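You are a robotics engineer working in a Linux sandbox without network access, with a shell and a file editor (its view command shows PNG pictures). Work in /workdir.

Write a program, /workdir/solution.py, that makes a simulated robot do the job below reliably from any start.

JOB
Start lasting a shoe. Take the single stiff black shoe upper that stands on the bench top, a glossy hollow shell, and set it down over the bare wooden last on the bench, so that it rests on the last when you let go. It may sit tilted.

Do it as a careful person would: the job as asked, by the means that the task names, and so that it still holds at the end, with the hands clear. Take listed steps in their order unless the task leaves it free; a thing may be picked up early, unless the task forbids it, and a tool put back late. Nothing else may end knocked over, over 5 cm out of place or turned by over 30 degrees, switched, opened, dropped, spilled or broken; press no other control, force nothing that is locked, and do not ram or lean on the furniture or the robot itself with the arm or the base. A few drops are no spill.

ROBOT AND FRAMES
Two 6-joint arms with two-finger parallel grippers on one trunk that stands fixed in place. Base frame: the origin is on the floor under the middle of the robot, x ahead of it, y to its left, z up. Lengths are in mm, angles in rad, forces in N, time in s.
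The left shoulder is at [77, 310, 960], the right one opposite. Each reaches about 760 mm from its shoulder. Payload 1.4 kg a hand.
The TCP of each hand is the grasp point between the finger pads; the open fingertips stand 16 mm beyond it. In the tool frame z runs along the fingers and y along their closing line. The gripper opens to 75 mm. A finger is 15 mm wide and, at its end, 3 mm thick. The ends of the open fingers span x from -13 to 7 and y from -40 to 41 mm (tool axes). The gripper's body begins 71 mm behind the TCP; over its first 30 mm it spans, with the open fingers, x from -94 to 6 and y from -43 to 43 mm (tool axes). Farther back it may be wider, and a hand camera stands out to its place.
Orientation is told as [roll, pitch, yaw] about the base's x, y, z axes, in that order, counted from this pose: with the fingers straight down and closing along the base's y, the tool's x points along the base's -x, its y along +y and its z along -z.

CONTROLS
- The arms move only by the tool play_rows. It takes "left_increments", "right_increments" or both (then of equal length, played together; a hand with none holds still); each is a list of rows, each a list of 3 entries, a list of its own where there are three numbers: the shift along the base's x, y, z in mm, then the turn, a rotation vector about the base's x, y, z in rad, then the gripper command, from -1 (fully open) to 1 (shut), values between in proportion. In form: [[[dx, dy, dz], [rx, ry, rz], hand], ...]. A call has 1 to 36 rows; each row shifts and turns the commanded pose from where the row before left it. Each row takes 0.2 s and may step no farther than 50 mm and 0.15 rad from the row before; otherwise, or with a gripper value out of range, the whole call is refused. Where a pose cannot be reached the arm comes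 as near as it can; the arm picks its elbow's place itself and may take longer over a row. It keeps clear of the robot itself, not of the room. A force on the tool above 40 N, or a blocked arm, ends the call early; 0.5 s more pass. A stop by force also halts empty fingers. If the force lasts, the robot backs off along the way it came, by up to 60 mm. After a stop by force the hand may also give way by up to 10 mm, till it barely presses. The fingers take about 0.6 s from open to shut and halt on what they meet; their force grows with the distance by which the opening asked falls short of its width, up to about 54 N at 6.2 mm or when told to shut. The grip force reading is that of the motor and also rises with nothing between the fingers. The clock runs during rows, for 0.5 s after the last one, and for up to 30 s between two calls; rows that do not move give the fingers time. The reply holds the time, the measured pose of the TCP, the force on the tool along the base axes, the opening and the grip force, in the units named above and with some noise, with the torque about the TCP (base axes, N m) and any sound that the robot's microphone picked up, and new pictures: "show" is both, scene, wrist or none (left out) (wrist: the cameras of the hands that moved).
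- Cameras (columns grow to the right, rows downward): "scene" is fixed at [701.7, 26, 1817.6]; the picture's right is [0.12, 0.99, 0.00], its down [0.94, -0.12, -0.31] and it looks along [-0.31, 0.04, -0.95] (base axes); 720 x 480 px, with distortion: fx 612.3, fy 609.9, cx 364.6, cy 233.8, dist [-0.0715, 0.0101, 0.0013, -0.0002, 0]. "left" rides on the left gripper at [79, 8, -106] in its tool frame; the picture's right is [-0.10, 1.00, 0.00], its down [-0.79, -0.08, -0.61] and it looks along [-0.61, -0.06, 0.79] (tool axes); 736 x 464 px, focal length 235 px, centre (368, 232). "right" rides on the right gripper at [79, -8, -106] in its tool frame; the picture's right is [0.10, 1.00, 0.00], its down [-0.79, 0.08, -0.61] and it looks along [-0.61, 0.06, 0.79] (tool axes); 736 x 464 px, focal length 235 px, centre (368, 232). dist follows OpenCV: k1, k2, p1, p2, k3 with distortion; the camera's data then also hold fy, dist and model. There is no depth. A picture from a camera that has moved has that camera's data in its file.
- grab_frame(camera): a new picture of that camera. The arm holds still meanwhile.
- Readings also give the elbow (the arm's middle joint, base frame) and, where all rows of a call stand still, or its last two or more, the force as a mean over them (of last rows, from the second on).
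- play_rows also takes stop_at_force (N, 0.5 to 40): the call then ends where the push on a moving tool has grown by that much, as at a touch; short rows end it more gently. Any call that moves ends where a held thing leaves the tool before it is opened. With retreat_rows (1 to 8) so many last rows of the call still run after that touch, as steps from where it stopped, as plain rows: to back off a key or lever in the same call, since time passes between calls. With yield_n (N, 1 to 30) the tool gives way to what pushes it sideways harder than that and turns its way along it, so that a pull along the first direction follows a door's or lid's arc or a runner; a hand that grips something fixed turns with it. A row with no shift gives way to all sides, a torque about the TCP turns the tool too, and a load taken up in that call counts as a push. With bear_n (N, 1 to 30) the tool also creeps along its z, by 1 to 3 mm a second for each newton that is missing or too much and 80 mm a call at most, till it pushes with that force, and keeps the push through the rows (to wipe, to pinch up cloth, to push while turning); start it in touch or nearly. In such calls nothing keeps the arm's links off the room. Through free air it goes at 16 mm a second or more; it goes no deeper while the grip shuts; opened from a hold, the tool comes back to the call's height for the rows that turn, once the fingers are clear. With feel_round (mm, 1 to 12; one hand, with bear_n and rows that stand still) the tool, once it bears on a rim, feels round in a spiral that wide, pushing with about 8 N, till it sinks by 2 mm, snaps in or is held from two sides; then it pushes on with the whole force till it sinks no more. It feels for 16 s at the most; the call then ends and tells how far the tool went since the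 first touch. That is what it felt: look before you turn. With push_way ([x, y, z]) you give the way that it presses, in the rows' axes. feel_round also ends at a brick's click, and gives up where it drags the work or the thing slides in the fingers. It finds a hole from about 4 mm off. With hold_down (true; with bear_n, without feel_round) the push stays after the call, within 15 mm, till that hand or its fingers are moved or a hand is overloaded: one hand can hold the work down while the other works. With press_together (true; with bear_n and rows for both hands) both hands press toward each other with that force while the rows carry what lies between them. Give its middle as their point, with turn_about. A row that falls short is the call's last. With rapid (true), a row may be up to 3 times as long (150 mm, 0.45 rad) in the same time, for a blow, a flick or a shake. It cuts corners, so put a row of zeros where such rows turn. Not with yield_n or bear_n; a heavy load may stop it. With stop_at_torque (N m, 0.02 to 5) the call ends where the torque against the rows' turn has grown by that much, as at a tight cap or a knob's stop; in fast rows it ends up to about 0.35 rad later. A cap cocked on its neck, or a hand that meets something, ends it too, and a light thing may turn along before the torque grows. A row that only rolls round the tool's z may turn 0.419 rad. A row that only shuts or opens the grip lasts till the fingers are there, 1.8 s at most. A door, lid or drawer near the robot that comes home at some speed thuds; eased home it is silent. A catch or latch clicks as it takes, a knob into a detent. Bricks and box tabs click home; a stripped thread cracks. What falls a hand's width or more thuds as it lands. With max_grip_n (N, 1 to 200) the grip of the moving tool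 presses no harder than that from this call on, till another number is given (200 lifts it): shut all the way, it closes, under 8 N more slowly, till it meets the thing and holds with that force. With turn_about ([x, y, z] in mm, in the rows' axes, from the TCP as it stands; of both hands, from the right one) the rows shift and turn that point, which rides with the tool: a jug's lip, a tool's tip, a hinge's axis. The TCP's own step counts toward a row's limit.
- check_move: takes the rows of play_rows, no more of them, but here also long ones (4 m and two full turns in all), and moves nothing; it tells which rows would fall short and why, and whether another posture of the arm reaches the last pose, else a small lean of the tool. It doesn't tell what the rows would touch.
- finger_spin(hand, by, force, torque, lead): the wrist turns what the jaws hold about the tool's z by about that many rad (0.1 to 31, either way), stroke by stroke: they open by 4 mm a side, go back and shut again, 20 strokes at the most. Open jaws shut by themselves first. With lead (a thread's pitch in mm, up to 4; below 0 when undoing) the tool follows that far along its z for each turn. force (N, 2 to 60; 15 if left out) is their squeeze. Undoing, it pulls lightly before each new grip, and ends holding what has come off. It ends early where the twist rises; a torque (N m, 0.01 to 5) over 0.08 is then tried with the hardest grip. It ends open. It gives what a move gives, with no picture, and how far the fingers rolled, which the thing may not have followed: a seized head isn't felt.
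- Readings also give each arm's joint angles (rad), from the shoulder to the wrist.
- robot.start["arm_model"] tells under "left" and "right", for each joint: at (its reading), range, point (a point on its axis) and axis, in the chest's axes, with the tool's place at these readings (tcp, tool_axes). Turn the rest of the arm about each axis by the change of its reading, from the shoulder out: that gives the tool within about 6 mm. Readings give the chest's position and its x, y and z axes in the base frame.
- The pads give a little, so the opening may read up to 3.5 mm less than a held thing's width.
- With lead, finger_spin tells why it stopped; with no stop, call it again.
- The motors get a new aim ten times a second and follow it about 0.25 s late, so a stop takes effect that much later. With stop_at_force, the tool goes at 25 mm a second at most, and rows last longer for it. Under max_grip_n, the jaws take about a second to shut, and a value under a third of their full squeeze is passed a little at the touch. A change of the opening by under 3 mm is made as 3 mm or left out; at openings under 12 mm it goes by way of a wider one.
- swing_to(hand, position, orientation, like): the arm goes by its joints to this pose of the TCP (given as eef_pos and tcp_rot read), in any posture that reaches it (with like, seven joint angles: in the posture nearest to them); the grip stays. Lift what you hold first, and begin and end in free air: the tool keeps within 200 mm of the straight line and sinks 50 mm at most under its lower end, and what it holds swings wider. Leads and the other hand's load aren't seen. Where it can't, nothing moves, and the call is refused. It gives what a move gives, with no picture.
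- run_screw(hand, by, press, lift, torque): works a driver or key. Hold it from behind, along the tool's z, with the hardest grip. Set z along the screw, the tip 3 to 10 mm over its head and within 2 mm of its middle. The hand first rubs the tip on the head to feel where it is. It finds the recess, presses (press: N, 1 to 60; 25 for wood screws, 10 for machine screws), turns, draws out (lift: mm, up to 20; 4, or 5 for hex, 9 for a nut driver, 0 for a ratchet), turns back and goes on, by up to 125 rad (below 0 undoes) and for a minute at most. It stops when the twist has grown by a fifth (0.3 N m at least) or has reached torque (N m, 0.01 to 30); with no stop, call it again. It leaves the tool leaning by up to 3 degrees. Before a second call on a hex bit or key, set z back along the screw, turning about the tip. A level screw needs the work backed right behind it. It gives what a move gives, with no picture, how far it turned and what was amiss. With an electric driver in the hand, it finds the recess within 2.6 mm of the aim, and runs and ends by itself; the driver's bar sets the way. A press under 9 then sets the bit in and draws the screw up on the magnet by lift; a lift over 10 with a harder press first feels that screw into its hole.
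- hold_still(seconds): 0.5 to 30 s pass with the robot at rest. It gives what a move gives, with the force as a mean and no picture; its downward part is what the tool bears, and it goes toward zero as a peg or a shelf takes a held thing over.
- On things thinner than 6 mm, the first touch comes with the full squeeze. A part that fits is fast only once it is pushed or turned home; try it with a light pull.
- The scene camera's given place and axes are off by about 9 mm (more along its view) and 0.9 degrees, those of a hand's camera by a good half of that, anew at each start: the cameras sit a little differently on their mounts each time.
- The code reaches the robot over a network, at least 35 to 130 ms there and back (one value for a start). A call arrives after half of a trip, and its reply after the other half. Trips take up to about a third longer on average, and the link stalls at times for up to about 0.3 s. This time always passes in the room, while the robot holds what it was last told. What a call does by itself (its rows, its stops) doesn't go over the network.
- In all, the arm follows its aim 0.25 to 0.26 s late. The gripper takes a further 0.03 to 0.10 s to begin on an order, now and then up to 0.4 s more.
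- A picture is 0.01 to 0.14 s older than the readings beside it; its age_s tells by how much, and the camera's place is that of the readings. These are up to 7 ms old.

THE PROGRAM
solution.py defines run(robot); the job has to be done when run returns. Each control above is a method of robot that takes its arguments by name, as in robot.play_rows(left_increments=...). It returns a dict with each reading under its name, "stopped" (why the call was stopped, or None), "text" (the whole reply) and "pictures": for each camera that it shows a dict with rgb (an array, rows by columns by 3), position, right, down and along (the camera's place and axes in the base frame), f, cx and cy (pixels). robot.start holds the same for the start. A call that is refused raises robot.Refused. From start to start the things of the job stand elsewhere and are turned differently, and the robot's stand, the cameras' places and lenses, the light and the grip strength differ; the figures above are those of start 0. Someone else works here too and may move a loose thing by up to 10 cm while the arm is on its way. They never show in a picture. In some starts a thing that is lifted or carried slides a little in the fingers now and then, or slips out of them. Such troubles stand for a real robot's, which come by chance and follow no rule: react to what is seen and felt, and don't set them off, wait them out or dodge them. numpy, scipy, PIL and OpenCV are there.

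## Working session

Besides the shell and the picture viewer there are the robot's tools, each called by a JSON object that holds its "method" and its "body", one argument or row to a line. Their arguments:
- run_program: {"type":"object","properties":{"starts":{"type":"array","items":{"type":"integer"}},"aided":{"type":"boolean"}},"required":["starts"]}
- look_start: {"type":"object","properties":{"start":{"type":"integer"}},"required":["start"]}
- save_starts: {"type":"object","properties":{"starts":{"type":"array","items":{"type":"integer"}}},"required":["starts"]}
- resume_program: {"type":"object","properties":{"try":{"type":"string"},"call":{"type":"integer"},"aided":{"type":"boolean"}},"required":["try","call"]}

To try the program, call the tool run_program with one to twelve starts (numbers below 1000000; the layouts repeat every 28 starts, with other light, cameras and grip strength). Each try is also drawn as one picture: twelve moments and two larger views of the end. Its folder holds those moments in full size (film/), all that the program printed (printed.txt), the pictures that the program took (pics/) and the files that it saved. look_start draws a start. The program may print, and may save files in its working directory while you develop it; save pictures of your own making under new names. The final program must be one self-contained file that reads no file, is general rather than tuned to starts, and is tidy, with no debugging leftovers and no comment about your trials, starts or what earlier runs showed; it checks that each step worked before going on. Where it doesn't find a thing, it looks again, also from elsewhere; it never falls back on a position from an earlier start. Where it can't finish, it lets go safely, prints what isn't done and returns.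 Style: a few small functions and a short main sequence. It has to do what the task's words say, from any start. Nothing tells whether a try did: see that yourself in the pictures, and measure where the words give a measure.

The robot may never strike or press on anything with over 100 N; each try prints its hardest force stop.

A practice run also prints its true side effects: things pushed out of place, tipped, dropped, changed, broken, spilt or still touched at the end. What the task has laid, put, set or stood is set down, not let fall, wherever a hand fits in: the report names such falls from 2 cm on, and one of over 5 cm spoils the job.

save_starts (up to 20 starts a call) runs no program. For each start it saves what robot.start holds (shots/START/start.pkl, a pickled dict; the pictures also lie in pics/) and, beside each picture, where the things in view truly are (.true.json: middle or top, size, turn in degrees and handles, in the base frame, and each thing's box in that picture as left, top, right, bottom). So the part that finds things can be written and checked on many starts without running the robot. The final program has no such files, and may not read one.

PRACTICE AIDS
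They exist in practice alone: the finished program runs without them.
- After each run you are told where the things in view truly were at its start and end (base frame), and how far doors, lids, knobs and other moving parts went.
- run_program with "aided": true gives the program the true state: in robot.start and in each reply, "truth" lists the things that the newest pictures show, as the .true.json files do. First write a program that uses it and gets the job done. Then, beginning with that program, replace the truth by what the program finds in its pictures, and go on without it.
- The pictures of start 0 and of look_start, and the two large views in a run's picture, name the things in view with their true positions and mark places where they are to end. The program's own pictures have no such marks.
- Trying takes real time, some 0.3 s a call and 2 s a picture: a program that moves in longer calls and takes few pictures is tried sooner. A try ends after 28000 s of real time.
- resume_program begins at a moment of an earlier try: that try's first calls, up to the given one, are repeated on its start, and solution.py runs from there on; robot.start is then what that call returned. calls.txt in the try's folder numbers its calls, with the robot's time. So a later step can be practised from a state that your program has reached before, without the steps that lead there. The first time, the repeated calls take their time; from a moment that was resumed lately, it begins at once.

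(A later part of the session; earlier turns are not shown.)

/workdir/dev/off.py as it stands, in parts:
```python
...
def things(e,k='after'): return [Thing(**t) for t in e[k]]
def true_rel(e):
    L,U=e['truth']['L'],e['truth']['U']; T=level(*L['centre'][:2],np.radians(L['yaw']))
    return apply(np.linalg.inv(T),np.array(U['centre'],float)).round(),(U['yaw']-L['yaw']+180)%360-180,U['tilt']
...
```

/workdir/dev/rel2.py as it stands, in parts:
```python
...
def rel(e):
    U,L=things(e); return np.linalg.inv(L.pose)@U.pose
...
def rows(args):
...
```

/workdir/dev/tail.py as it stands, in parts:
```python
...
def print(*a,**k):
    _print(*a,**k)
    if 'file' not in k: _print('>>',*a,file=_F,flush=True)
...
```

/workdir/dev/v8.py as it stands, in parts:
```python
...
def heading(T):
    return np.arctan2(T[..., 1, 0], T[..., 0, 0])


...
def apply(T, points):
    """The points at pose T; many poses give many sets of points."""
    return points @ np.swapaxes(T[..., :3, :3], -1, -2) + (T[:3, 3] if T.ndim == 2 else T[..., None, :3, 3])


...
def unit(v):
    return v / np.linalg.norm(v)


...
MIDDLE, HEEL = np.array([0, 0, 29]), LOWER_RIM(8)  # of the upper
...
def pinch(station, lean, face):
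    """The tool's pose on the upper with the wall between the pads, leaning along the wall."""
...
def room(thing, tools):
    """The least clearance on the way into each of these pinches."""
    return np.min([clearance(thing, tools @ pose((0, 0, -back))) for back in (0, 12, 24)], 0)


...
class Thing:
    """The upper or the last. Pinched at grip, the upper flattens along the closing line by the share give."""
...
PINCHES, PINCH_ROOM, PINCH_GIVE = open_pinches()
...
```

```bash
cd /workdir; sed -n 680,1000p dev/main.py; cat dev/tail.py; cat dev/exp_keep.py
```

```text
    def headroom(self, points, over_last=True):
        """How far each set of points is above the height that is safe over the last and the back row."""
        safe = BACK_ROW - 4 * np.maximum(self.far - 10 - points[..., 0], 0)
        if over_last:
            safe = np.maximum(safe, 98 - 3 * np.maximum(self.gap(points) - 35, 0))
        return (points[..., 2] - BENCH - np.maximum(safe, 0)).min(-1)


# ---------------------------------------------------------------- planning

def ease(cell, T):
    """For one or many poses of the upper, by arm and pinch: the least margin, of joints or room, in taking it there."""
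    tools, single = T[..., None, :, :] @ PINCHES, T.ndim == 2
    hands = apply(tools, HAND)
    free = (cell.headroom(hands, not single) > -15) & (hands[..., 2].min(-1) > BENCH + 5) & (np.abs(hands[..., 1]).max(-1) < 620)
    gap = np.where(free, np.minimum(PINCH_ROOM, room(cell.last, tools) if single else 15), 0)
    over = raised(below(T), np.maximum(-cell.headroom(apply(below(T), np.r_[RIM, 0.6 * RIM])), LOW))
    steps = (tools, 0), (tools @ STAND_OFF, 0.03), (over[..., None, :, :] @ PINCHES, 0), (tools @ LOOK_OFF, 0.3)
    return np.concatenate([np.min([(gap - 4) / 25] + [arm.solve(step)[1] + spare for step, spare in steps], 0)
                           for arm in cell.arms.values()], -1)


def marked_down(margins, flaw):
    """Margins that count for less the greater the flaw, yet stay enough."""
    return np.minimum(margins, ENOUGH + (np.minimum(margins, 0.35) - ENOUGH) / (1 + flaw))


def free_spots(cell):
    """Poses at which the upper may stand on the bench."""
    x, y, yaw = np.meshgrid(cell.near + np.array([100, 130, 160]), range(-400, 401, 40), np.arange(24) * np.pi / 12)
    spots = level(x.ravel(), y.ravel(), yaw.ravel())
    pixels = cell.overview.project(apply(spots, np.r_[RIM * (1, 1.1, 0), RIM * (0.6, 0.6, 0)]))[0]
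    free = (sample(cell.free, pixels) & cell.overview.sees(pixels)).all(-1)
    return spots[free & (cell.headroom(apply(spots, np.r_[RIM, 0.6 * RIM])) > -30)]


def route(cell, arm, load, start, goal):
    """The upper's way from over start to over goal, level and as low as is safe, and its least joint margin."""
    t = np.linspace(0, 1, 25)
    short = (heading(goal) - heading(start) + np.pi) % (2 * np.pi) - np.pi
    turn, bow, timing = box((short, short - np.copysign(2 * np.pi, short)), (0, -35, 35), (1, 0.45, 2.2)).T[..., None]
    x, y = start[:2, 3, None] + t * (goal - start)[:2, 3, None]
    x = x + bow * np.sin(np.pi * t)
    ways = level(x, y, heading(start) + turn * t**timing)
    lift = np.maximum(-cell.headroom(apply(ways, np.r_[RIM, 0.6 * RIM, apply(load, HAND)])), LOW)
    ways = raised(ways, (lift[:, None] - 14 * np.abs(t[:, None] - t) / t[1]).max(-1))
    margins = arm.solve(ways @ load)[1].min(-1)
    best = np.argmax(np.minimum(margins, 0.2) - 0.01 * np.abs(turn[:, 0]) - 0.001 * (ways[..., 2, 3] - BENCH).mean(-1)
                     - 0.005 * np.maximum(cell.near + 80 - x, 0).max(-1))
    return ways[best], margins[best]


def plan(cell):
    """The next move: the arm, its pinch, and the spot on the bench, or None for the last."""
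    upper, seat = cell.upper.pose, cell.last.pose @ SEAT
    spots = np.reshape([spot for spot in free_spots(cell) if size(between(upper, spot)) > 50], (-1, 4, 4))
    here, elsewhere = marked_down(ease(cell, upper), 0.3 * cell.tried), ease(cell, spots)
    there = marked_down(ease(cell, seat), 0.3 * cell.tried + 200 * np.tile(PINCH_GIVE, 2) ** 2)
    options = [(margin, 0, k, None) for k, margin in enumerate(np.minimum(here, there)) if margin > ENOUGH]
    for moves in (1, 2, 3):
        onward = np.minimum(elsewhere, np.minimum(elsewhere, there).max(1, initial=-1)[:, None])
        there, margins = onward.max(0, initial=-1), np.minimum(here, onward)
        options += [(margins[n, k], 0.11 * moves + abs(spots[n, 1, 3]) / 10000, k, spots[n])
                    for n, k in np.argwhere(margins > ENOUGH)]

    def worth(margin, cost, *_):
        return min(margin, 0.28) + 0.02 * margin - cost

    best, move = -np.inf, None
    for margin, cost, k, spot in sorted(options, key=lambda option: -worth(*option))[:300]:
        if worth(margin, cost) <= best:
            break
        arm, load = list(cell.arms.values())[k // len(PINCHES)], PINCHES[k % len(PINCHES)]
        on_the_way = route(cell, arm, load, upper, seat if spot is None else spot)[1]
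        if on_the_way > 0.02 and worth(min(margin, on_the_way + 0.05), cost) > best:
            best, move = worth(min(margin, on_the_way + 0.05), cost), (arm, load, spot)
    if not move:
        raise Setback("no pinch is within reach")
    cell.tried += [arm is move[0] and size(between(load, move[1])) < 30 for arm in cell.arms.values() for load in PINCHES]
    return move


# ---------------------------------------------------------------- handling

def goal_of(cell, arm, spot):
    """The spot, or the seat: that a little away from the pinched side, for a slide that way leaves the wall in the jaws."""
    side = np.sign(arm.load[1, 3])
    return cell.last.pose @ pose((0, cell.trim - 1.8 * side, 0), (0, 0, 0.01 * side)) @ SEAT if spot is None else spot


def trim_seat(cell):
    """Move the seat a little against the way in which the upper has left it."""
    drift = apply(np.linalg.inv(cell.last.pose) @ cell.upper.pose, MIDDLE) - apply(SEAT, MIDDLE)
    cell.trim = np.clip(cell.trim - 1.2 * np.sign(drift[1]), -2.4, 2.4)


def look_at_load(cell, arm):
    """Find the held upper, which may have slid in the fingers, and the last anew."""
    if not arm.holds():
        raise Setback("the upper is not between the fingers")
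    grip = pose(cell.upper.grip[:3, 3], arm.load[:3, :3])
    slides = [pose((0, 0, -depth), (0, turn, 0)) for depth, turn in ((0, 0), (0, 0.3), (0, -0.3), (20, 0), (0, 0.6), (0, -0.6))]
    cell.follow(cell.views(), [Thing("upper", arm.tool() @ slide @ np.linalg.inv(arm.load), grip, give)
                               for slide in slides for give in (cell.upper.give, 0.3)])
    arm.load = np.linalg.inv(cell.upper.pose) @ arm.tool()


def look_at_loose(cell, reaches=FARTHER):
    cell.follow(cell.views(), [cell.at_rest(cell.upper.pose), *leanings(cell.last.pose)], reaches)


def shut(cell, arm, load):
    arm.jaws(1)
    arm.load, cell.upper = load, replace(cell.upper, grip=load, give=0.05)


def lift(cell, arm, load):
    shut(cell, arm, load)
    arm.move([raised(arm.tool(), LOW)], 8)
    look_at_load(cell, arm)


def pick(cell, arm, load):
    """Come up to the upper, looking on the way, pinch its wall and lift it."""
    arm.jaws(JAWS_APART)
    arm.swing(arm.solve(raised(cell.upper.pose @ load @ LOOK_OFF, 50))[0])
    arm.load = load
    for back, reaches in ((LOOK_OFF, FAR), (STAND_OFF, FARTHER)):
        arm.move([cell.upper.pose @ load @ back])
        look_at_loose(cell, reaches)
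    arm.creep(cell.upper.pose @ load @ STAND_OFF)
    for _ in range(2):
        arm.creep(cell.upper.pose @ load)
        look_at_loose(cell)
        if np.linalg.norm(between(arm.tool(), cell.upper.pose @ load)[:3]) < 7:
            return lift(cell, arm, load)
    raise Setback("the fingers do not get round the wall")


def carry(cell, arm, spot):
    """Take the upper over its goal, leg by leg; a new way is chosen if the last or the upper has shifted."""
    for _ in range(4):
        last, load = cell.last.pose, arm.load
        way, margin = route(cell, arm, load, cell.upper.pose, goal_of(cell, arm, spot))
        if margin < -0.07 or arm.solve(goal_of(cell, arm, spot) @ load)[1] < 0:
            break
        for leg in np.array_split(way, 1 + size(between(way[0], way[-1])) // 200):
            arm.move(leg @ load, 18)
            look_at_load(cell, arm)
            if max(size(between(last, cell.last.pose)), size(between(load, arm.load))) > 20:
                break
        else:
            return
    raise Setback("the goal is out of reach with this pinch")


def set_down(cell, arm, spot):
    """Lower the upper until it sits at its goal; if it comes down askew, lift it a little and lower it again."""
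    last = cell.last.pose

    def goal(above):
        if size(between(last, cell.last.pose)) > 30 or spot is not None and cell.gap(apply(spot, RIM)).min() < 45:
            raise Setback("the last is not where it was")
        return raised(goal_of(cell, arm, spot), above)

    for above in (35, 10)[spot is not None:]:
        arm.creep(goal(above) @ arm.load)
        look_at_load(cell, arm)
    for again in range(3):
        for above in (10, 8, 3, 0):
            arm.move([goal(above + 0.8 * again) @ arm.load], 4)
        look_at_load(cell, arm)
        miss = between(np.eye(4), np.linalg.inv(goal(0)) @ cell.upper.pose)
        if (np.abs(miss) < (1 + 0.3 * again) * SET_WITHIN).all():
            return
    if size(miss) > 25:
        raise Setback("the upper does not come down where it should")


def stays(cell, arm):
    """Open the jaws by degrees and watch the upper: False as soon as it begins to slide off the last."""
    for grip in (0.85, 0.7, 0.55, JAWS_APART):
        arm.jaws(grip)
        look_at_loose(cell)
        T = np.linalg.inv(cell.last.pose) @ cell.upper.pose
        x, y, _ = apply(T, HEEL) - apply(SEAT, HEEL)
        if size(between(SEAT, T)) > 22 or y - x / 2 > 6.5:  # back and to the left, the rim would soon drop off the last's heel
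            return False
    return True


def settle(cell, arm, first_load):
    """Set the upper on the last; if it does not stay and its wall is still in the jaws, lift it and set it anew."""
    for _ in range(4):
        set_down(cell, arm, None)
        if stays(cell, arm):
            return
        load = pose((np.linalg.inv(cell.upper.pose) @ arm.tool())[:3, 3], arm.load[:3, :3])
        depth = (np.linalg.inv(first_load) @ load)[2, 3]
        if depth < -7:
            return
        trim_seat(cell)
        lift(cell, arm, load)
        if depth > 18:  # the jaws would wedge in the opening
            break
    raise Setback("the upper does not stay on the last")


def caught(cell, arm):
    """Look how the upper lies: may its wall still be between the open fingers?"""
    with suppress(Setback):
        look_at_loose(cell)
    gap = apply(np.linalg.inv(cell.upper.pose) @ arm.tool(), box((-7, 7), (-12, 0, 12), range(-12, 17, 7)))
    return SKIN["upper"].query(gap)[0].min() < 8


def let_go(cell, arm):
    """Open the jaws, slide them off the wall the way it lies, and shut them to tell that the upper has stayed behind."""
    arm.jaws(JAWS_APART)
    for beyond in (25, 30, 36):
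        if not caught(cell, arm):
            break
        tip, stations = apply(arm.tool(), np.array([0, 0, 16])), np.arange(160) / 10
        station = stations[np.argmin(np.linalg.norm(apply(cell.upper.pose, TOP_RIM(stations)) - tip, axis=1))]
        arm.creep(pose(apply(cell.upper.pose @ pinch(station, 0, 1), np.array([0, 0, -beyond])) - tip) @ arm.tool())
    shut(cell, arm, arm.load)
    if arm.holds():
        raise Setback("the upper has come along with the hand")
    arm.move([raised(arm.tool(), 70)])
    arm.load, arm.grip = None, -1.0


def put_back(cell, arm):
    """Stand the held upper on a near spot that is free and within reach, or else right below."""
    here = arm.tool() @ np.linalg.inv(arm.load)
    spots = sorted((spot for spot in free_spots(cell) if arm.solve(spot @ arm.load)[1] > ENOUGH),
                   key=lambda spot: size(between(here, spot)))[:40]
    routes = [route(cell, arm, arm.load, here, spot) for spot in spots]
    with suppress(Setback):
        if routes:
            arm.move(max(routes, key=lambda option: round(min(option[1], 0), 2))[0] @ arm.load, 18)
        look_at_load(cell, arm)
    under = below(arm.tool() @ np.linalg.inv(arm.load))
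    cell.upper = Thing("upper", goal_of(cell, arm, None) if cell.gap(apply(under, RIM / 2)).min() < 35 else under)
    with suppress(Setback):
        arm.creep(cell.upper.pose @ arm.load)


def clear_hands(cell):
    """After a setback: put down what is held and take the hand away."""
    for arm in cell.arms.values():
        if arm.holds():
            put_back(cell, arm)
        if arm.load is not None:
            let_go(cell, arm)


def seating(cell):
    """Whether the upper rests over the last, and whether it does so squarely and clear of the bench."""
    T = np.linalg.inv(cell.last.pose) @ cell.upper.pose
    x, y, z = apply(T, MIDDLE)
    over = np.hypot(x, y) < 50 and z > 35 and abs(heading(T)) < 0.6
    return over, over and abs(x) < 32 and abs(y) < 16 and z > 58 and apply(T, RIM)[:, 2].min() > 4


def move_upper(cell, arm, load, spot):
    pick(cell, arm, load)
    carry(cell, arm, spot)
    if spot is None:
        settle(cell, arm, load)
    else:
        set_down(cell, arm, spot)
    let_go(cell, arm)


def run(robot):
    cell, over = Cell(robot), False
    with suppress(Setback):
        cell.calibrate()
    for rounds_left in reversed(range(ROUNDS)):
        try:
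            clear_hands(cell)
            cell.survey()
            over, square = seating(cell)
            if square:
                print("The upper rests on the last.")
                return
            if rounds_left <= 3 * over:
                break
            if over:
                trim_seat(cell)
            move_upper(cell, *plan(cell))
        except (Setback, robot.Refused) as setback:
            print("Setback:", setback)
    print("Not done: the upper", "lies askew over the last." if over else "was not seen resting on the last.")


# ======== practice logging
import sys, pickle, traceback, time, os
_N=[0]; _TRUTH={}; _LOG=[]; _CELL=[]; _FITS=[]; _KEEP=[False]
def _fmt(T):
    e=np.degrees(Rotation.from_matrix(T[:3,:3]).as_euler('xyz'))
    return '(%.0f %.0f %.0f|%.0f %.0f %.0f)'%(*T[:3,3],*e)
def _overlay(view,things):
    im=(255*(view.rgb/255.)**0.7).astype(np.uint8)
    depths={t.name:view.draw(t) for t in things}
    for t in things:
        for p in view.outline(t,depths)[1]: cv2.circle(im,tuple(int(v) for v in np.round(p)),1,(255,0,0) if t.name=='upper' else (0,255,0),-1)
    c,_=cv2.findContours(view.blind,cv2.RETR_LIST,cv2.CHAIN_APPROX_NONE); cv2.drawContours(im,c,-1,(0,128,255),1)
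    out=np.zeros((480,736,3),np.uint8); h,w=min(480,im.shape[0]),min(736,im.shape[1]); out[:h,:w]=im[:h,:w]
    return out
_fit=fit
def fit(views,things,*a):
    r=_fit(views,things,*a)
    if len(things)==2: _FITS.append((things,r))
    return r
def _true():
    if len(_TRUTH)<2: return None
    T=level(*_TRUTH['L']['centre'][:2],np.radians(_TRUTH['L']['yaw'])); c=apply(np.linalg.inv(T),np.array(_TRUTH['U']['centre'],float))
    return np.round(c).astype(int).tolist(),round((_TRUTH['U']['yaw']-_TRUTH['L']['yaw']+180)%360-180),_TRUTH['U']['tilt']
_follow=Cell.follow
def _logged(self,views,guesses,*a):
    _FITS.clear(); t=time.process_time(); why=None
    try: _follow(self,views,guesses,*a)
    except Setback as e: why=e
    _N[0]+=1; who=[n for n in (fr.name for fr in traceback.extract_stack()[-2::-1]) if not n.startswith('look_at')][0]
    if _FITS:
        things,r=max(_FITS,key=lambda f:1e6*(f[1].things[0] is self.upper)+f[1].matched[0].sum()); U,L=r.things
        rel=np.linalg.inv(L.pose)@U.pose; c=apply(np.linalg.inv(L.pose),(lambda p:p+U.give*U.flattening(p))(apply(U.pose,np.array([0,0,29.]))))
        s='#%d/%d %s n%d %.0fs U%s g%.2f rel%s c%s d%.0f/%.0f '%(_N[0],_CALLS[0],who,len(_FITS),time.process_time()-t,_fmt(U.pose),U.give,_fmt(rel),np.round(c).astype(int).tolist(),*(size(between(a.pose,b.pose)) for a,b in zip(_FITS[0][0],r.things)))
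        s+=' | '.join('%.2f '%r.share(n)+' '.join('%s%d/%d'%(v.name[0],a,b) for v,a,b in zip(views,r.matched[n],r.in_sight[n])) for n in (0,1))
        for v,e in zip(views,r.errors):
            arm=self.arms.get(v.name)
            if arm and U.grip is not None and arm.grip==1 and _CELL: s+=' hold'+_fmt(np.linalg.inv(_CELL[1])@np.linalg.inv(U.pose)@nudge(v.pivot,e))
        if _true(): s+='\n      TRUE c%s dyaw %.0f tilt %s'%_true()+' last %s %s'%(_TRUTH['L']['centre'],_TRUTH['L']['yaw'])
        print(s+(' ! %s'%why if why else ''),file=_F,flush=True)
        cv2.imwrite('o%02d.jpg'%_N[0],np.hstack([_overlay(v.corrected(e),r.things) for v,e in zip(views,r.errors)])[...,::-1])
        _LOG.append(dict(n=_N[0],who=who,before=[vars(t) for t in things],after=[vars(t) for t in r.things],errs=r.errors,truth=dict(_TRUTH),matched=r.matched,in_sight=r.in_sight,ok=not why,tries=len(_FITS),
            views=[dict(name=v.name,png=cv2.imencode('.jpg',v.rgb,[1,96])[1],focal=v.focal,centre=v.centre,pivot=v.pivot,mount=v.mount,blind=np.packbits(v.blind),shape=v.blind.shape,error=v.error,wood=v.wood) for v in views] if _KEEP[0] or why or len(_FITS)>2 else None))
    if why: raise why
Cell.follow=_logged
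_plan=plan
def plan(cell):
    _save(cell); m=_plan(cell)
    if m: _CELL[:]=cell,m[1]
    print('PLAN',m and '%s %s %s near/far %s %s'%(m[0].name,np.argmin(np.abs(PINCHES-m[1]).sum((1,2))),None if m[2] is None else _fmt(m[2]),cell.near,cell.far),file=_F,flush=True)
    return m
_CALLS=[0]; _MOVES=[]
def _save(cell):
    d=dict(cell={k:v for k,v in vars(cell).items() if k not in('robot','arms','upper','last','overview')},upper=vars(cell.upper),last=vars(cell.last),overview=vars(cell.overview) if hasattr(cell,'overview') else None,
      arms={n:{k:({a:b for a,b in v.items() if a!='pictures'} if k=='reading' else v) for k,v in vars(a).items() if k!='robot'} for n,a in cell.arms.items()},load=_CELL[1] if _CELL else None)
    if d['overview']: d['overview']={k:v for k,v in d['overview'].items() if k not in('cue','rgb')}
    if _KEEP[0]: pickle.dump(d,open('state%d.pkl'%_CALLS[0],'wb'))
def _restore(robot,path):
    d=pickle.load(open(path,'rb')); cell=Cell.__new__(Cell); vars(cell).update(d['cell'],robot=robot,upper=Thing(**d['upper']),last=Thing(**d['last']),arms={})
    cell.overview=View.__new__(View); vars(cell.overview).update(d['overview'] or {})
    for n,v in d['arms'].items():
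        a=cell.arms[n]=Arm.__new__(Arm); vars(a).update(v,robot=robot); cell.errors[n]=a.error
    _CELL[:]=cell,d['load']
    return cell
_look=look_at_load
def look_at_load(cell,*a,**k):
    r=_look(cell,*a,**k); _save(cell); return r
_print=print
def print(*a,**k):
    _print(*a,**k)
    if 'file' not in k: _print('>>',*a,file=_F,flush=True)
class _Spy:
    def __init__(s,r): s.r=r; s.start=r.start; s.Refused=r.Refused
    def __getattr__(s,n):
        def f(**k):
            out=getattr(s.r,n)(**k); _CALLS[0]+=1
            t=out.get('truth'); t=t.get('things',[]) if isinstance(t,dict) else t
            for x in t or []:
                if 'stiffened' in x['name']: _TRUTH['U']=x
                if 'flat last' in x['name']: _TRUTH['L']=x
            if n=='play_rows':
                _MOVES.append((k,{a:b for a,b in out.items() if a not in('pictures','truth')}))
                h='left' if 'left_increments' in k else 'right'
                who=[fr.name for fr in traceback.extract_stack()[-5:-2]]
                print('   .',_CALLS[0],out['time_s'],'<'.join(who[::-1]),h[0],len(k[h+'_increments']),out[h+'_eef_pos'],'F',out[h+'_force'],'w',out[h+'_grip_width'],out[h+'_grasp_force'],out['stopped'] or '',*[l for l in out['text'].split('\n') if 'ound' in l or 'short' in l or 'reach' in l],file=_F)
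            return out
        return f
_run=run
def run(robot):
    global _F
    _F=open('log.txt','w')
    try: _run(_Spy(robot))
    except Exception: _print(traceback.format_exc().strip().split('\n')[-1]); traceback.print_exc(file=_F)
    pickle.dump(_LOG,open('fits.pkl','wb')); pickle.dump(({a:b for a,b in robot.start.items() if a not in('pictures','truth')},_MOVES),open('moves.pkl','wb')); _F.close()
_KEEP[0]=True
def _save(cell): pass
class _Done(Exception): pass
def settle(cell, arm, first_load):
    set_down(cell, arm, None)
    height = (np.linalg.inv(cell.last.pose) @ cell.upper.pose)[2, 3]
    arm.move([raised(arm.tool(), min(43.5 - height, 0))], 4)
    look_at_load(cell, arm)
    print('REP',stays(cell, arm),file=_F,flush=True)
    raise _Done('')
```

```bash
cd /workdir/dev; python3 - <<'E'
import numpy as np, main as m
from itertools import product
ch=np.array(list(product(m.GIVE, np.radians(range(-50, 41, 10)), (1, -1))))
P=np.array([m.pinch(*c) for c in ch]); g=m.room(m.Thing("upper",np.eye(4)),P)
for k,(c,p,r) in enumerate(zip(ch[g>7.5],m.PINCHES,m.PINCH_ROOM)):
    print(k,c[0],round(np.degrees(c[1])),c[2],np.round(p[:3,3]),round(r,1),m.PINCH_GIVE[k])
E
cat brief.py; cat rel3.py; cat bias.py; ls ../runs | tail -30
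```

```text
0 3.9 -40 1.0 [-16.  33.  47.] 8.9 0.0
1 3.9 -30 1.0 [-15.  33.  46.] 11.5 0.0
2 3.9 -20 1.0 [-14.  33.  46.] 11.9 0.0
3 3.9 0 -1.0 [-11.  33.  46.] 10.5 0.0
4 3.9 10 -1.0 [-10.  33.  45.] 11.1 0.0
5 3.9 20 -1.0 [-9. 33. 45.] 8.2 0.0
6 5.4 -20 1.0 [-48.  28.  50.] 9.6 0.0
7 5.4 -10 1.0 [-47.  29.  50.] 11.7 0.0
8 5.4 0 1.0 [-46.  29.  50.] 11.2 0.0
9 5.4 10 1.0 [-44.  29.  50.] 8.5 0.0
10 5.4 20 -1.0 [-43.  30.  50.] 12.0 0.0
11 5.4 30 -1.0 [-42.  30.  50.] 11.8 0.0
12 5.4 40 -1.0 [-41.  30.  50.] 11.3 0.0
13 10.5 -50 1.0 [-45. -46.  50.] 9.3 0.0
14 10.5 -40 1.0 [-46. -46.  50.] 10.5 0.0
15 10.5 -30 1.0 [-47. -46.  50.] 11.2 0.0
16 10.5 -20 1.0 [-48. -45.  50.] 7.6 0.0
17 10.5 -10 -1.0 [-49. -45.  50.] 8.4 0.0
18 10.5 0 -1.0 [-50. -44.  50.] 10.3 0.0
19 10.5 10 -1.0 [-52. -44.  50.] 8.8 0.0
20 3.5 -40 1.0 [-8. 33. 45.] 8.8 0.12
21 3.5 -30 1.0 [-7. 33. 44.] 9.7 0.12
22 3.5 -20 1.0 [-6. 33. 44.] 9.7 0.12
23 3.5 0 -1.0 [-3. 32. 43.] 10.7 0.12
24 3.5 10 -1.0 [-2. 32. 43.] 9.5 0.12
25 4.5 -40 1.0 [-29.  32.  49.] 10.0 0.3
26 4.5 -30 1.0 [-28.  32.  49.] 10.7 0.3
27 4.5 -20 1.0 [-27.  33.  49.] 11.3 0.3
28 4.5 -10 1.0 [-26.  33.  49.] 11.4 0.3
29 4.5 0 -1.0 [-24.  33.  48.] 9.9 0.3
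30 4.5 10 -1.0 [-23.  33.  48.] 10.6 0.3
31 4.5 20 -1.0 [-21.  33.  48.] 11.0 0.3
32 4.5 30 -1.0 [-20.  33.  48.] 8.0 0.3
33 5.0 -30 1.0 [-39.  30.  50.] 8.9 0.3
34 5.0 -20 1.0 [-38.  31.  50.] 11.7 0.3
35 5.0 -10 1.0 [-37.  31.  50.] 11.4 0.3
36 5.0 0 1.0 [-36.  31.  50.] 10.7 0.3
37 5.0 10 -1.0 [-34.  31.  50.] 10.7 0.3
38 5.0 20 -1.0 [-33.  32.  50.] 11.5 0.3
39 5.0 30 -1.0 [-32.  32.  50.] 11.5 0.3
40 5.0 40 -1.0 [-31.  32.  49.] 10.9 0.3
41 6.0 -10 1.0 [-63.  23.  51.] 11.3 0.3
42 6.0 0 1.0 [-62.  24.  51.] 11.3 0.3
43 6.0 10 1.0 [-61.  24.  51.] 9.6 0.3
44 6.0 20 -1.0 [-59.  25.  51.] 8.5 0.3
45 6.0 30 -1.0 [-58.  25.  51.] 11.7 0.3
46 6.0 40 -1.0 [-57.  26.  51.] 11.4 0.3
47 6.5 -10 1.0 [-76.  18.  52.] 10.4 0.3
48 6.5 0 1.0 [-75.  18.  52.] 9.8 0.3
49 6.5 30 -1.0 [-72.  20.  52.] 10.6 0.3
50 6.5 40 -1.0 [-71.  21.  52.] 9.9 0.3
51 9.0 -30 1.0 [-85. -26.  53.] 8.5 0.3
52 9.0 -20 1.0 [-86. -25.  53.] 8.2 0.3
53 9.0 10 -1.0 [-88. -22.  54.] 8.2 0.3
54 9.0 20 -1.0 [-89. -21.  54.] 8.6 0.3
55 9.7 -50 1.0 [-68. -38.  50.] 8.2 0.12
56 9.7 -40 1.0 [-69. -37.  50.] 10.0 0.12
57 9.7 -30 1.0 [-70. -37.  50.] 10.8 0.12
58 9.7 -20 1.0 [-71. -36.  51.] 8.4 0.12
59 9.7 0 -1.0 [-73. -34.  51.] 10.0 0.12
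60 9.7 10 -1.0 [-74. -34.  51.] 10.8 0.12
61 9.7 20 -1.0 [-75. -33.  51.] 7.5 0.12
62 11.0 -40 1.0 [-31. -49.  49.] 9.7 0.2
63 11.0 -30 1.0 [-32. -49.  49.] 10.5 0.2
64 11.0 -20 1.0 [-33. -49.  49.] 11.1 0.2
65 11.0 0 -1.0 [-36. -48.  49.] 9.5 0.2
66 11.0 10 -1.0 [-37. -48.  49.] 10.3 0.2
67 11.0 20 -1.0 [-38. -48.  49.] 8.0 0.2
68 11.5 -10 1.0 [-20. -50.  47.] 8.5 0.2
69 11.5 10 -1.0 [-23. -50.  47.] 7.7 0.2
import sys,re,glob
d=glob.glob('/workdir/runs/*'+sys.argv[1])[-1]; L=open(d+'/log.txt').read().split('\n'); a,b=map(int,sys.argv[2:4]); n=0; moves=len(sys.argv)>4
for i,l in enumerate(L):
    if l.startswith('#'): n=int(l[1:].split('/')[0])
    if not a<=n<=b: continue
    if l.startswith('#'):
        m=re.search(r'(#\S+) (\S+) (n\d+) .*(g\S+ rel.*\)) c.* d\S+ (\S+) .*\| (\S+)',l); h=re.search(r'hold.*',l); t=re.search(r'TRUE (.*) last',L[i+1])
        print(m[1],m[2].replace('look_at_load<look_at_load','look').split('<')[0],m[3],m[4],m[5],m[6],'| T',t[1].replace('dyaw ','y').replace('tilt ','t') if t else '',h[0] if h else '')
    elif l.startswith('   .'):
        if moves or 'jaws' in l: print('    ',re.sub(r'<move_upper|<_run|<run','',l[5:150]))
    elif not l.startswith('      TRUE'): print(l[:150])
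from rel2 import *
PRE.append(1)
for name,arm,pin,first,h,Es in rows(sys.argv[1:]):
    P=Es.pop(); T=rel(Es[0])
    print('%6s %s%d/%d %s t[%2.0f %2.0f %2.0f] > %s t[%2.0f %2.0f %2.0f] >%d %s'%(name[9:],arm,pin,first,line(rel(P)),*true_rel(P)[0],line(T),*true_rel(Es[0])[0],len(Es)-1,line(rel(Es[-1]))))
from rel2 import *
import collections
R=collections.defaultdict(list); O=collections.defaultdict(lambda:[0,0])
for name,arm,pin,first,h,Es in rows(['02[5-9]','03','04']):
    if not Es[0]['truth']: continue
    T=rel(Es[0]); c=apply(T,MIDDLE); t=true_rel(Es[0])[0]
    if abs(T[0,3]-14)>4 or abs(T[1,3]-6)>6: continue
    side=int(np.sign(PINCHES[pin][1,3])); lay=int(name.split('start')[1])%28
    ok=len(Es)==5 and size(between(SEAT,rel(Es[-1])))<22
    R[(side,arm,lay,pin,round(Es[0]['truth']['L']['yaw']/10)*10)].append((*(t-c)[:2],ok,t[1]))
    O[(side,int(np.clip(t[1],-3,9)))][0]+=ok; O[(side,int(np.clip(t[1],-3,9)))][1]+=1
for k in sorted(R):
    v=np.array(R[k]); print(k,len(v),'dx %.1f dy %.1f sd %.1f ok %d'%(v[:,0].mean(),v[:,1].mean(),v[:,1].std(),v[:,2].sum()))
for k in sorted(O): print(k,O[k],end='; ')
041_start234
041_start236
041_start252
041_start264
041_start49
041_start77
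042_start133
042_start141
042_start143
042_start144
042_start145
042_start146
042_start148
042_start151
042_start161
042_start234
042_start236
042_start252
043_start147
043_start149
043_start153
043_start155
043_start156
043_start157
043_start159
043_start160
043_start162
043_start163
043_start165
043_start167
```

```bash
cd /workdir/dev; cat rel2.py; python3 bias.py
```

```text
from off import *
import sys,re
def rel(e):
    U,L=things(e); return np.linalg.inv(L.pose)@U.pose
def line(T):
    e=Rotation.from_matrix(T[:3,:3]).as_euler('xyz',degrees=True)
    return '(%2.0f %4.1f %4.1f|%3.0f %2.0f %4.1f)'%(*T[:3,3],*e)
PRE=[]
def rows(args):
  for p in sorted(sum((glob.glob('/workdir/runs/%s*/fits.pkl'%a) for a in args),[])):
    E=pickle.load(open(p,'rb')); log=open(p.replace('fits.pkl','log.txt')).read().split('\n'); pin=None; info={}; n=0; first=0
    for l in log:
        if l.startswith('PLAN') and len(l.split())>2: pin=int(l.split()[2]); arm=l.split()[1][0]; first=0
        if l.startswith('#'): n=int(l[1:].split('/')[0]); h=re.search('hold.*',l); info[n]=[pin,None,h[0] if h else '',arm if pin is not None else '',0]
        if 'jaws<stays' in l:
            info[n][1]=float(l.split(' w ')[1].split()[0])
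            if info[n][1]<8: info[n][4]=first; first+=1
    E={e['n']:e for e in E}
    for n,(pin,w,h,arm,first) in info.items():
        if w and w<8:
            k=n+1
            while k in info and info[k][1] and info[k][1]>8: k+=1
            if k in E and n in E and n+1 in E: yield p.split('/')[-2],arm,pin,first,h,[E[j] for j in range(n,k+1) if j in E]+([E[n-1]] if PRE else [])
if __name__=='__main__':
  for name,arm,pin,first,h,Es in rows(sys.argv[1:]):
    T=rel(Es[0]); U=things(Es[0])[0]; c=apply(T,MIDDLE); t=true_rel(Es[0])[0] if Es[0]['truth'] else c*np.nan
    print('%6s %s%d/%d %s g%.2f t[%3.0f %4.1f %3.0f] dc[%2.0f %4.1f] %s > %s >%d %s'%(name[9:],arm,pin,first,line(T),U.give,*t,*(t-c)[:2],h[4:],line(rel(Es[1])),len(Es)-1,line(rel(Es[-1])) if len(Es)>2 else ''))
(-1, 'l', 0, 13, 110) 12 dx 2.2 dy 0.3 sd 0.9 ok 8
(-1, 'l', 5, 14, 70) 14 dx -1.5 dy 1.5 sd 1.5 ok 7
(-1, 'l', 5, 15, 70) 10 dx -0.7 dy 0.2 sd 1.9 ok 6
(-1, 'l', 5, 17, 70) 3 dx 0.1 dy 2.2 sd 0.4 ok 2
(-1, 'l', 5, 62, 70) 1 dx 1.0 dy -2.8 sd 0.0 ok 0
(-1, 'l', 10, 13, 130) 8 dx 0.9 dy 1.7 sd 0.7 ok 6
(-1, 'l', 12, 13, 100) 4 dx 2.5 dy 0.1 sd 0.9 ok 3
(-1, 'l', 12, 14, 100) 21 dx 0.7 dy 1.5 sd 1.4 ok 16
(-1, 'r', 0, 16, 100) 1 dx 2.1 dy 0.7 sd 0.0 ok 1
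(-1, 'r', 0, 18, 110) 6 dx 1.0 dy 2.5 sd 0.7 ok 4
(-1, 'r', 0, 64, 100) 5 dx -2.4 dy 1.9 sd 1.5 ok 2
(-1, 'r', 0, 64, 110) 1 dx -2.6 dy -0.3 sd 0.0 ok 0
(-1, 'r', 2, 15, 110) 1 dx 1.3 dy 0.2 sd 0.0 ok 1
(-1, 'r', 2, 18, 110) 2 dx -0.2 dy 2.9 sd 0.1 ok 1
(-1, 'r', 2, 19, 110) 2 dx 1.7 dy 2.0 sd 1.0 ok 2
(-1, 'r', 2, 64, 110) 1 dx 1.2 dy -0.5 sd 0.0 ok 0
(-1, 'r', 3, 15, -180) 5 dx 4.1 dy 1.0 sd 0.7 ok 5
(-1, 'r', 5, 18, 70) 3 dx 1.9 dy 2.4 sd 0.6 ok 1
(-1, 'r', 5, 66, 70) 1 dx 2.4 dy -3.8 sd 0.0 ok 1
(-1, 'r', 5, 67, 70) 3 dx 0.1 dy -0.3 sd 1.1 ok 2
(-1, 'r', 5, 69, 70) 1 dx 2.6 dy -0.5 sd 0.0 ok 0
(-1, 'r', 7, 13, 140) 3 dx 4.1 dy 1.6 sd 0.5 ok 1
(-1, 'r', 7, 14, 140) 12 dx 3.5 dy 1.7 sd 1.0 ok 12
(-1, 'r', 7, 15, 140) 6 dx 2.4 dy 1.8 sd 0.6 ok 5
(-1, 'r', 9, 19, 40) 3 dx 2.0 dy 1.7 sd 0.9 ok 2
(-1, 'r', 10, 14, 130) 6 dx 1.9 dy 0.7 sd 0.4 ok 6
(-1, 'r', 10, 15, 120) 1 dx -0.4 dy -0.7 sd 0.0 ok 1
(-1, 'r', 10, 15, 130) 7 dx 0.5 dy 2.2 sd 3.0 ok 2
(-1, 'r', 10, 18, 130) 5 dx 0.2 dy 1.7 sd 0.3 ok 4
(-1, 'r', 14, 13, 130) 1 dx 2.2 dy 0.2 sd 0.0 ok 1
(-1, 'r', 14, 15, 130) 1 dx 1.6 dy -1.1 sd 0.0 ok 1
(-1, 'r', 14, 18, 130) 1 dx 2.0 dy 1.5 sd 0.0 ok 1
(-1, 'r', 16, 14, -150) 13 dx 0.5 dy -0.5 sd 1.6 ok 9
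(-1, 'r', 16, 15, -150) 1 dx 1.8 dy 2.8 sd 0.0 ok 1
(-1, 'r', 20, 18, 80) 1 dx 2.2 dy 3.5 sd 0.0 ok 1
(-1, 'r', 21, 14, 140) 10 dx 3.4 dy -0.3 sd 1.1 ok 10
(-1, 'r', 21, 15, 140) 3 dx 1.6 dy 0.0 sd 0.4 ok 3
(-1, 'r', 22, 15, 140) 1 dx 0.4 dy -0.6 sd 0.0 ok 1
(1, 'l', 3, 11, -180) 6 dx 2.5 dy 2.9 sd 1.0 ok 5
(1, 'l', 3, 12, -180) 8 dx 3.4 dy 3.6 sd 0.5 ok 7
(1, 'l', 21, 12, 140) 22 dx 1.1 dy 4.3 sd 1.2 ok 14
(1, 'l', 23, 12, 160) 1 dx 1.6 dy 4.7 sd 0.0 ok 1
(1, 'r', 1, 3, -110) 5 dx 1.7 dy -1.2 sd 0.6 ok 5
(1, 'r', 1, 12, -110) 14 dx -0.3 dy 0.4 sd 2.1 ok 11
(1, 'r', 3, 12, -180) 4 dx 4.3 dy 1.0 sd 0.6 ok 3
(1, 'r', 4, 0, 40) 12 dx 1.1 dy -0.0 sd 1.0 ok 8
(1, 'r', 6, 6, -80) 6 dx 2.6 dy -0.0 sd 0.6 ok 5
(1, 'r', 6, 7, -80) 1 dx -2.5 dy -0.2 sd 0.0 ok 1
(1, 'r', 8, 12, -130) 7 dx 2.3 dy 2.5 sd 0.9 ok 6
(1, 'r', 11, 4, -140) 11 dx 0.6 dy 0.3 sd 1.2 ok 5
(1, 'r', 11, 10, -140) 7 dx 1.2 dy 1.9 sd 1.2 ok 6
(1, 'r', 11, 12, -140) 1 dx 2.7 dy 1.5 sd 0.0 ok 1
(1, 'r', 13, 1, 0) 9 dx -1.6 dy 0.3 sd 1.4 ok 7
(1, 'r', 13, 2, 0) 1 dx -2.8 dy 0.8 sd 0.0 ok 1
(1, 'r', 15, 11, -100) 8 dx -2.3 dy 0.6 sd 1.0 ok 5
(1, 'r', 15, 12, -100) 5 dx -2.8 dy 2.7 sd 0.4 ok 5
(1, 'r', 16, 12, -150) 1 dx 1.3 dy 1.8 sd 0.0 ok 1
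(1, 'r', 17, 1, -20) 7 dx -2.9 dy 0.9 sd 0.6 ok 6
(1, 'r', 17, 7, -20) 1 dx 0.7 dy 2.0 sd 0.0 ok 1
(1, 'r', 18, 0, 20) 1 dx 0.7 dy 0.5 sd 0.0 ok 1
(1, 'r', 19, 4, -100) 1 dx 1.2 dy 0.8 sd 0.0 ok 1
(1, 'r', 19, 10, -100) 1 dx 0.5 dy 0.0 sd 0.0 ok 1
(1, 'r', 19, 12, -100) 7 dx -0.2 dy 1.5 sd 1.4 ok 7
(1, 'r', 25, 1, -10) 1 dx -0.6 dy 1.8 sd 0.0 ok 0
(1, 'r', 27, 10, -160) 1 dx 1.9 dy 2.8 sd 0.0 ok 1
(-1, -3) [0, 1]; (-1, 0) [0, 3]; (-1, 1) [np.int64(3), 8]; (-1, 2) [np.int64(10), 14]; (-1, 3) [np.int64(23), 30]; (-1, 4) [np.int64(37), 41]; (-1, 5) [np.int64(27), 29]; (-1, 6) [np.int64(21), 29]; (-1, 7) [np.int64(6), 11]; (-1, 8) [np.int64(1), 8]; (-1, 9) [np.int64(1), 6]; (1, -3) [0, 1]; (1, -2) [np.int64(1), 2]; (1, -1) [np.int64(2), 3]; (1, 0) [np.int64(9), 15]; (1, 1) [np.int64(13), 15]; (1, 2) [np.int64(22), 23]; (1, 3) [np.int64(19), 24]; (1, 4) [np.int64(21), 23]; (1, 5) [np.int64(20), 24]; (1, 6) [np.int64(7), 11]; (1, 7) [np.int64(1), 2]; (1, 8) [0, 3]; (1, 9) [0, 3]; 
```

```bash
cd /workdir/dev; cat off.py; cat replay.py; cat zstat.py
```

```text
import pickle,glob,cv2,numpy as np, main as M
from main import *
def fmt(T): return '(%.0f %.0f %.0f|%.0f %.0f %.0f)'%(*T[:3,3],*Rotation.from_matrix(T[:3,:3]).as_euler('xyz',degrees=True))
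def load(run): return {e['n']:e for e in pickle.load(open(glob.glob('/workdir/runs/*'+run+'/fits.pkl')[-1],'rb'))}
def views(e):
    out=[]
    for d in e['views']:
        v=View.__new__(View); v.name=d['name']; v.spread=np.repeat((5, 0.009) if v.name == "scene" else (6, 0.035), 3)
        v.focal,v.centre,v.pivot,v.mount,v.error=d['focal'],d['centre'],d['pivot'],d['mount'],d['error']
        v.rgb=cv2.imdecode(d['png'],1); v.blind=np.unpackbits(d['blind'])[:np.prod(d['shape'])].reshape(d['shape']); v.camera=nudge(v.pivot,v.error)@v.mount
        v.read_colours(d.get('wood')); out.append(v)
    return out
def things(e,k='after'): return [Thing(**t) for t in e[k]]
def true_rel(e):
    L,U=e['truth']['L'],e['truth']['U']; T=level(*L['centre'][:2],np.radians(L['yaw']))
    return apply(np.linalg.inv(T),np.array(U['centre'],float)).round(),(U['yaw']-L['yaw']+180)%360-180,U['tilt']
def overlay(view,things,dot=1):
    im=(255*(view.rgb/255.)**0.6).astype(np.uint8)
    depths={t.name:view.draw(t) for t in things}
    for t in things:
        for p in view.outline(t,depths)[1]: cv2.circle(im,tuple(int(v) for v in np.round(p)),dot,(255,0,0) if t.name=='upper' else (0,255,0),-1)
    out=np.zeros((480,736,3),np.uint8); h,w=min(480,im.shape[0]),min(736,im.shape[1]); out[:h,:w]=im[:h,:w]
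    return out
import json
class Fake:
    def __init__(s,n): s.start=pickle.load(open(f'/workdir/shots/{n}/start.pkl','rb'))
def layout(n):
    cell=Cell(Fake(n)); T=json.load(open(glob.glob(f'/workdir/shots/{n}/pics/*scene.true.json')[0]))['things']
    g=lambda k:[level(*t['centre'][:2],np.radians(t['yaw'])) for t in T if k in t['name']][0]
    cell.upper,cell.last=Thing('upper',g('stiffened')),Thing('last',g('flat last'))
    v=View('scene',cell.robot.start['pictures']['scene'],camera_pose(cell.robot.start['pictures']['scene']),np.eye(4),np.zeros(6),cell.arms.values(),None)
    cell.map_bench(v); return cell
import os; os.environ['OMP_NUM_THREADS']=os.environ['OPENBLAS_NUM_THREADS']='1'
from off import *
import sys,multiprocessing as mp,importlib
cv2.setNumThreads(1)
RUNS=sorted(glob.glob('/workdir/runs/04[23]*'))
def one(a):
    d,P=a; E=pickle.load(open(d+'/fits.pkl','rb')); last=None; out=[]
    if 'setup' in P: exec(P['setup'],vars(M))
    stop=max(i for i,e in enumerate(E) if e['who']=='settle')
    begin=max(i for i,e in enumerate(E) if e['who']=='survey') if P.get('short',1) else 0
    for e in E[begin:stop+1]:
        if not e['ok']: continue
        V=views(e); U,L=things(e,'before'); U2,L2=things(e)
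        if last is None or size(between(last.pose,L2.pose))>25:
            last,U=L2,U2; doubt=variance(STANDING,*(v.spread for v in V)); pivots=[v.pivot for v in V]; errs=np.array(e['errs'])
        if size(between(U.pose,U2.pose))>12: U=U2
        V=[v.corrected(x) for v,x in zip(V,errs)]
        drift=[v.spread*min(P.get('still',0.02)+size(between(p,v.pivot))/300,0.6) for v,p in zip(V,pivots)]
        D=doubt+variance(P.get('drift',0.03)*STANDING,*drift)
        r=M.fit(V,[U,last],block_diag(variance(STANDING if U.grip is None and stands(U.pose) else LOOSE),D),(14,)+NEAR)
        last,doubt,pivots,errs=r.things[1],r.doubt[7:,7:],[v.pivot for v in V],r.errors
        T=np.linalg.inv(last.pose)@r.things[0].pose
        out.append(np.r_[true_rel(e)[0]-apply(T,MIDDLE),np.degrees(heading(T))-true_rel(e)[1]])
    return np.mean(out[-3:],0)
def test(label,show=False,**P):
    with mp.Pool(maxtasksperchild=1) as p: R=np.array(p.map(one,[(d,P) for d in RUNS],1))
    print(label,'mean',R.mean(0).round(2),'sd',R.std(0).round(2),'dy:',' '.join('%.1f'%v for v in R[:,1]),flush=True)
    return R
if __name__=='__main__':
    print([d.split('start')[1] for d in RUNS])
    test('base')
    test('drift.005',drift=0.005)
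    test('drift.005 still.005',drift=0.005,still=0.005)
from rel2 import *
import collections
D=[]
for name,arm,pin,first,h,Es in rows(['02[5-9]','03','04']):
    T=rel(Es[0]); c=apply(T,MIDDLE); t=true_rel(Es[0])[0] if Es[0]['truth'] else c*np.nan
    if abs(T[0,3]-14)>4 or abs(T[1,3]-6)>6: continue
    side=int(np.sign(PINCHES[pin][1,3])); F=rel(Es[-1]); s=size(between(SEAT,F))
    ok=len(Es)==5 and s<22; lost=s>40 and (apply(F,MIDDLE)[1]*side>8 or apply(F,MIDDLE)[2]<56)
    hold=[float(v) for v in re.findall(r'-?\d+',h)] or [0]*6
    D.append((side,*T[:3,3],*Rotation.from_matrix(T[:3,:3]).as_euler('xyz',degrees=True),*t,first,hold[0],hold[2],things(Es[0])[0].give,ok,lost,pin,int(name[:3])))
D=np.array(D,float); np.save('D.npy',D); print(len(D),D[:,14].mean(),D[:,15].mean())
def tab(label,v,edges,sel):
    print(label,end=': ')
    for a,b in zip(edges,edges[1:]):
        m=sel&(v>=a)&(v<b); print('[%g,%g) %d/%d/%d'%(a,b,D[m,14].sum(),D[m,15].sum(),m.sum()),end='  ')
    print()
for side in (1,-1):
    s=D[:,0]==side; print('side',side,'ok/lost/all')
    tab('z',D[:,3],[38,44,45,46,47,48,49,55],s); tab('tz',D[:,9],[60,69,70,71,72,73,74,80],s)
    tab('y',D[:,2],[0,3,4,5,6,7,8,9,12],s); tab('x',D[:,1],[10,13,14,15,16,19],s); tab('yaw',D[:,6],[-5,0,1,2,3,6],s)
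    tab('holdz',D[:,12],[-30,-7,-4,-1,2,8,40],s); tab('give',D[:,13],[0,.04,.1,.2,.6],s)
```

```bash
cd /workdir/dev; cat > reg.py <<'E'
from rel2 import *
import itertools,collections
X=[]
for name,arm,pin,first,h,Es in rows(['02[5-9]','03','04']):
    e=Es[0]
    if not e['truth']: continue
    T=rel(e); c=apply(T,MIDDLE); t=true_rel(e)[0]
    if abs(T[0,3]-14)>4 or abs(T[1,3]-6)>6 or PINCH_GIVE[pin]>0: continue
    U,L=things(e); side=int(np.sign(PINCHES[pin][1,3])); lay=int(name.split('start')[1])%28
    Li=np.linalg.inv(L.pose); a=1 if arm=='l' else -1
    w=unit(apply(Li,np.array([330,-300*a,800.]))[:2]); s=apply(Li,np.array([700,26,800.]))[:2]/1000; o=unit(apply(Li,np.array([60,300*a,800.]))[:2])
    P=PINCHES[pin]
    X.append(dict(lay=lay,key=(lay,arm,pin),run=name,dy=t[1]-c[1],dx=t[0]-c[0],side=side,arm=a,wx=w[0],wy=w[1],sx=s[0],sy=s[1],ox=o[0],oy=o[1],cy=np.cos(heading(L.pose)),syaw=np.sin(heading(L.pose)),
       heel=(side>0)*(P[0,3]<-30),lean=P[0,2],zy=P[1,2],xx=P[0,0],face=np.sign(P[1,1])*side,cam=(P@[79,0,-106,1])[1]/100,camx=(P@[79,0,-106,1])[0]/100,first=min(first,1)))
G=collections.defaultdict(list)
for x in X: G[x['run'],x['key']].append(x)
X=[{k:(np.mean([x[k] for x in g]) if k not in('key','run') else g[0][k]) for k in g[0]} for g in G.values()]
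print(len(X))
F=[k for k in X[0] if k not in('lay','key','run','dy','dx')]; lay=np.array([x['lay'] for x in X])
for target in ('dy','dx'):
  y=np.array([x[target] for x in X]); print(target,y.mean(),y.std())
  for n in (1,2,3):
    res=[]
    for fs in itertools.combinations(F,n):
        A=np.array([[1]+[x[f] for f in fs] for x in X],float); r=np.zeros(len(y))
        for l in set(lay):
            m=lay==l; b=np.linalg.lstsq(A[~m],y[~m],rcond=None)[0]; r[m]=y[m]-A[m]@b
        res.append((r.std().round(2),fs,np.linalg.lstsq(A,y,rcond=None)[0].round(2)))
    for r in sorted(res,key=lambda r:r[0])[:4]: print('  ',*r)
E
python3 reg.py
```

```text
131
dy 1.3287673434965055 1.615273835166713
   1.49 ('cam',) [1.46 1.63]
   1.5 ('face',) [ 1.36 -0.78]
   1.57 ('heel',) [0.85 1.42]
   1.6 ('cy',) [ 1.12 -0.78]
   1.39 ('sy', 'cam') [ 1.19 -2.77  1.9 ]
   1.4 ('syaw', 'heel') [0.21 1.15 2.45]
   1.41 ('cy', 'cam') [ 1.25 -0.79  1.65]
   1.42 ('ox', 'cam') [1.14 0.83 1.85]
   1.22 ('wy', 'cy', 'cam') [ 0.96  1.05 -1.38  1.68]
   1.28 ('sy', 'oy', 'cam') [ 1.04 -5.46 -1.15  1.78]
   1.3 ('wy', 'ox', 'cam') [0.91 0.82 1.15 1.96]
   1.31 ('wy', 'cy', 'face') [ 0.96  1.11 -0.96 -0.77]
dx 0.9391842133823638 1.7219776435957972
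   1.54 ('cy',) [ 0.53 -1.53]
   1.62 ('wx',) [0.96 1.16]
   1.69 ('ox',) [0.5  1.06]
   1.7 ('sy',) [ 0.6  -3.22]
   1.48 ('wx', 'ox') [0.49 1.21 1.12]
   1.48 ('wx', 'cy') [ 0.63  0.76 -1.2 ]
   1.51 ('sx', 'cy') [ 0.36  2.88 -2.13]
   1.53 ('wx', 'lean') [ 0.24  1.2  -1.46]
   1.39 ('sx', 'sy', 'cy') [ 0.32 10.95  7.64 -5.2 ]
   1.47 ('wx', 'sy', 'ox') [0.56 1.57 2.16 1.52]
   1.48 ('wx', 'ox', 'first') [0.47 1.22 1.12 0.07]
   1.49 ('wx', 'ox', 'zy') [0.47 1.34 1.17 0.39]
```

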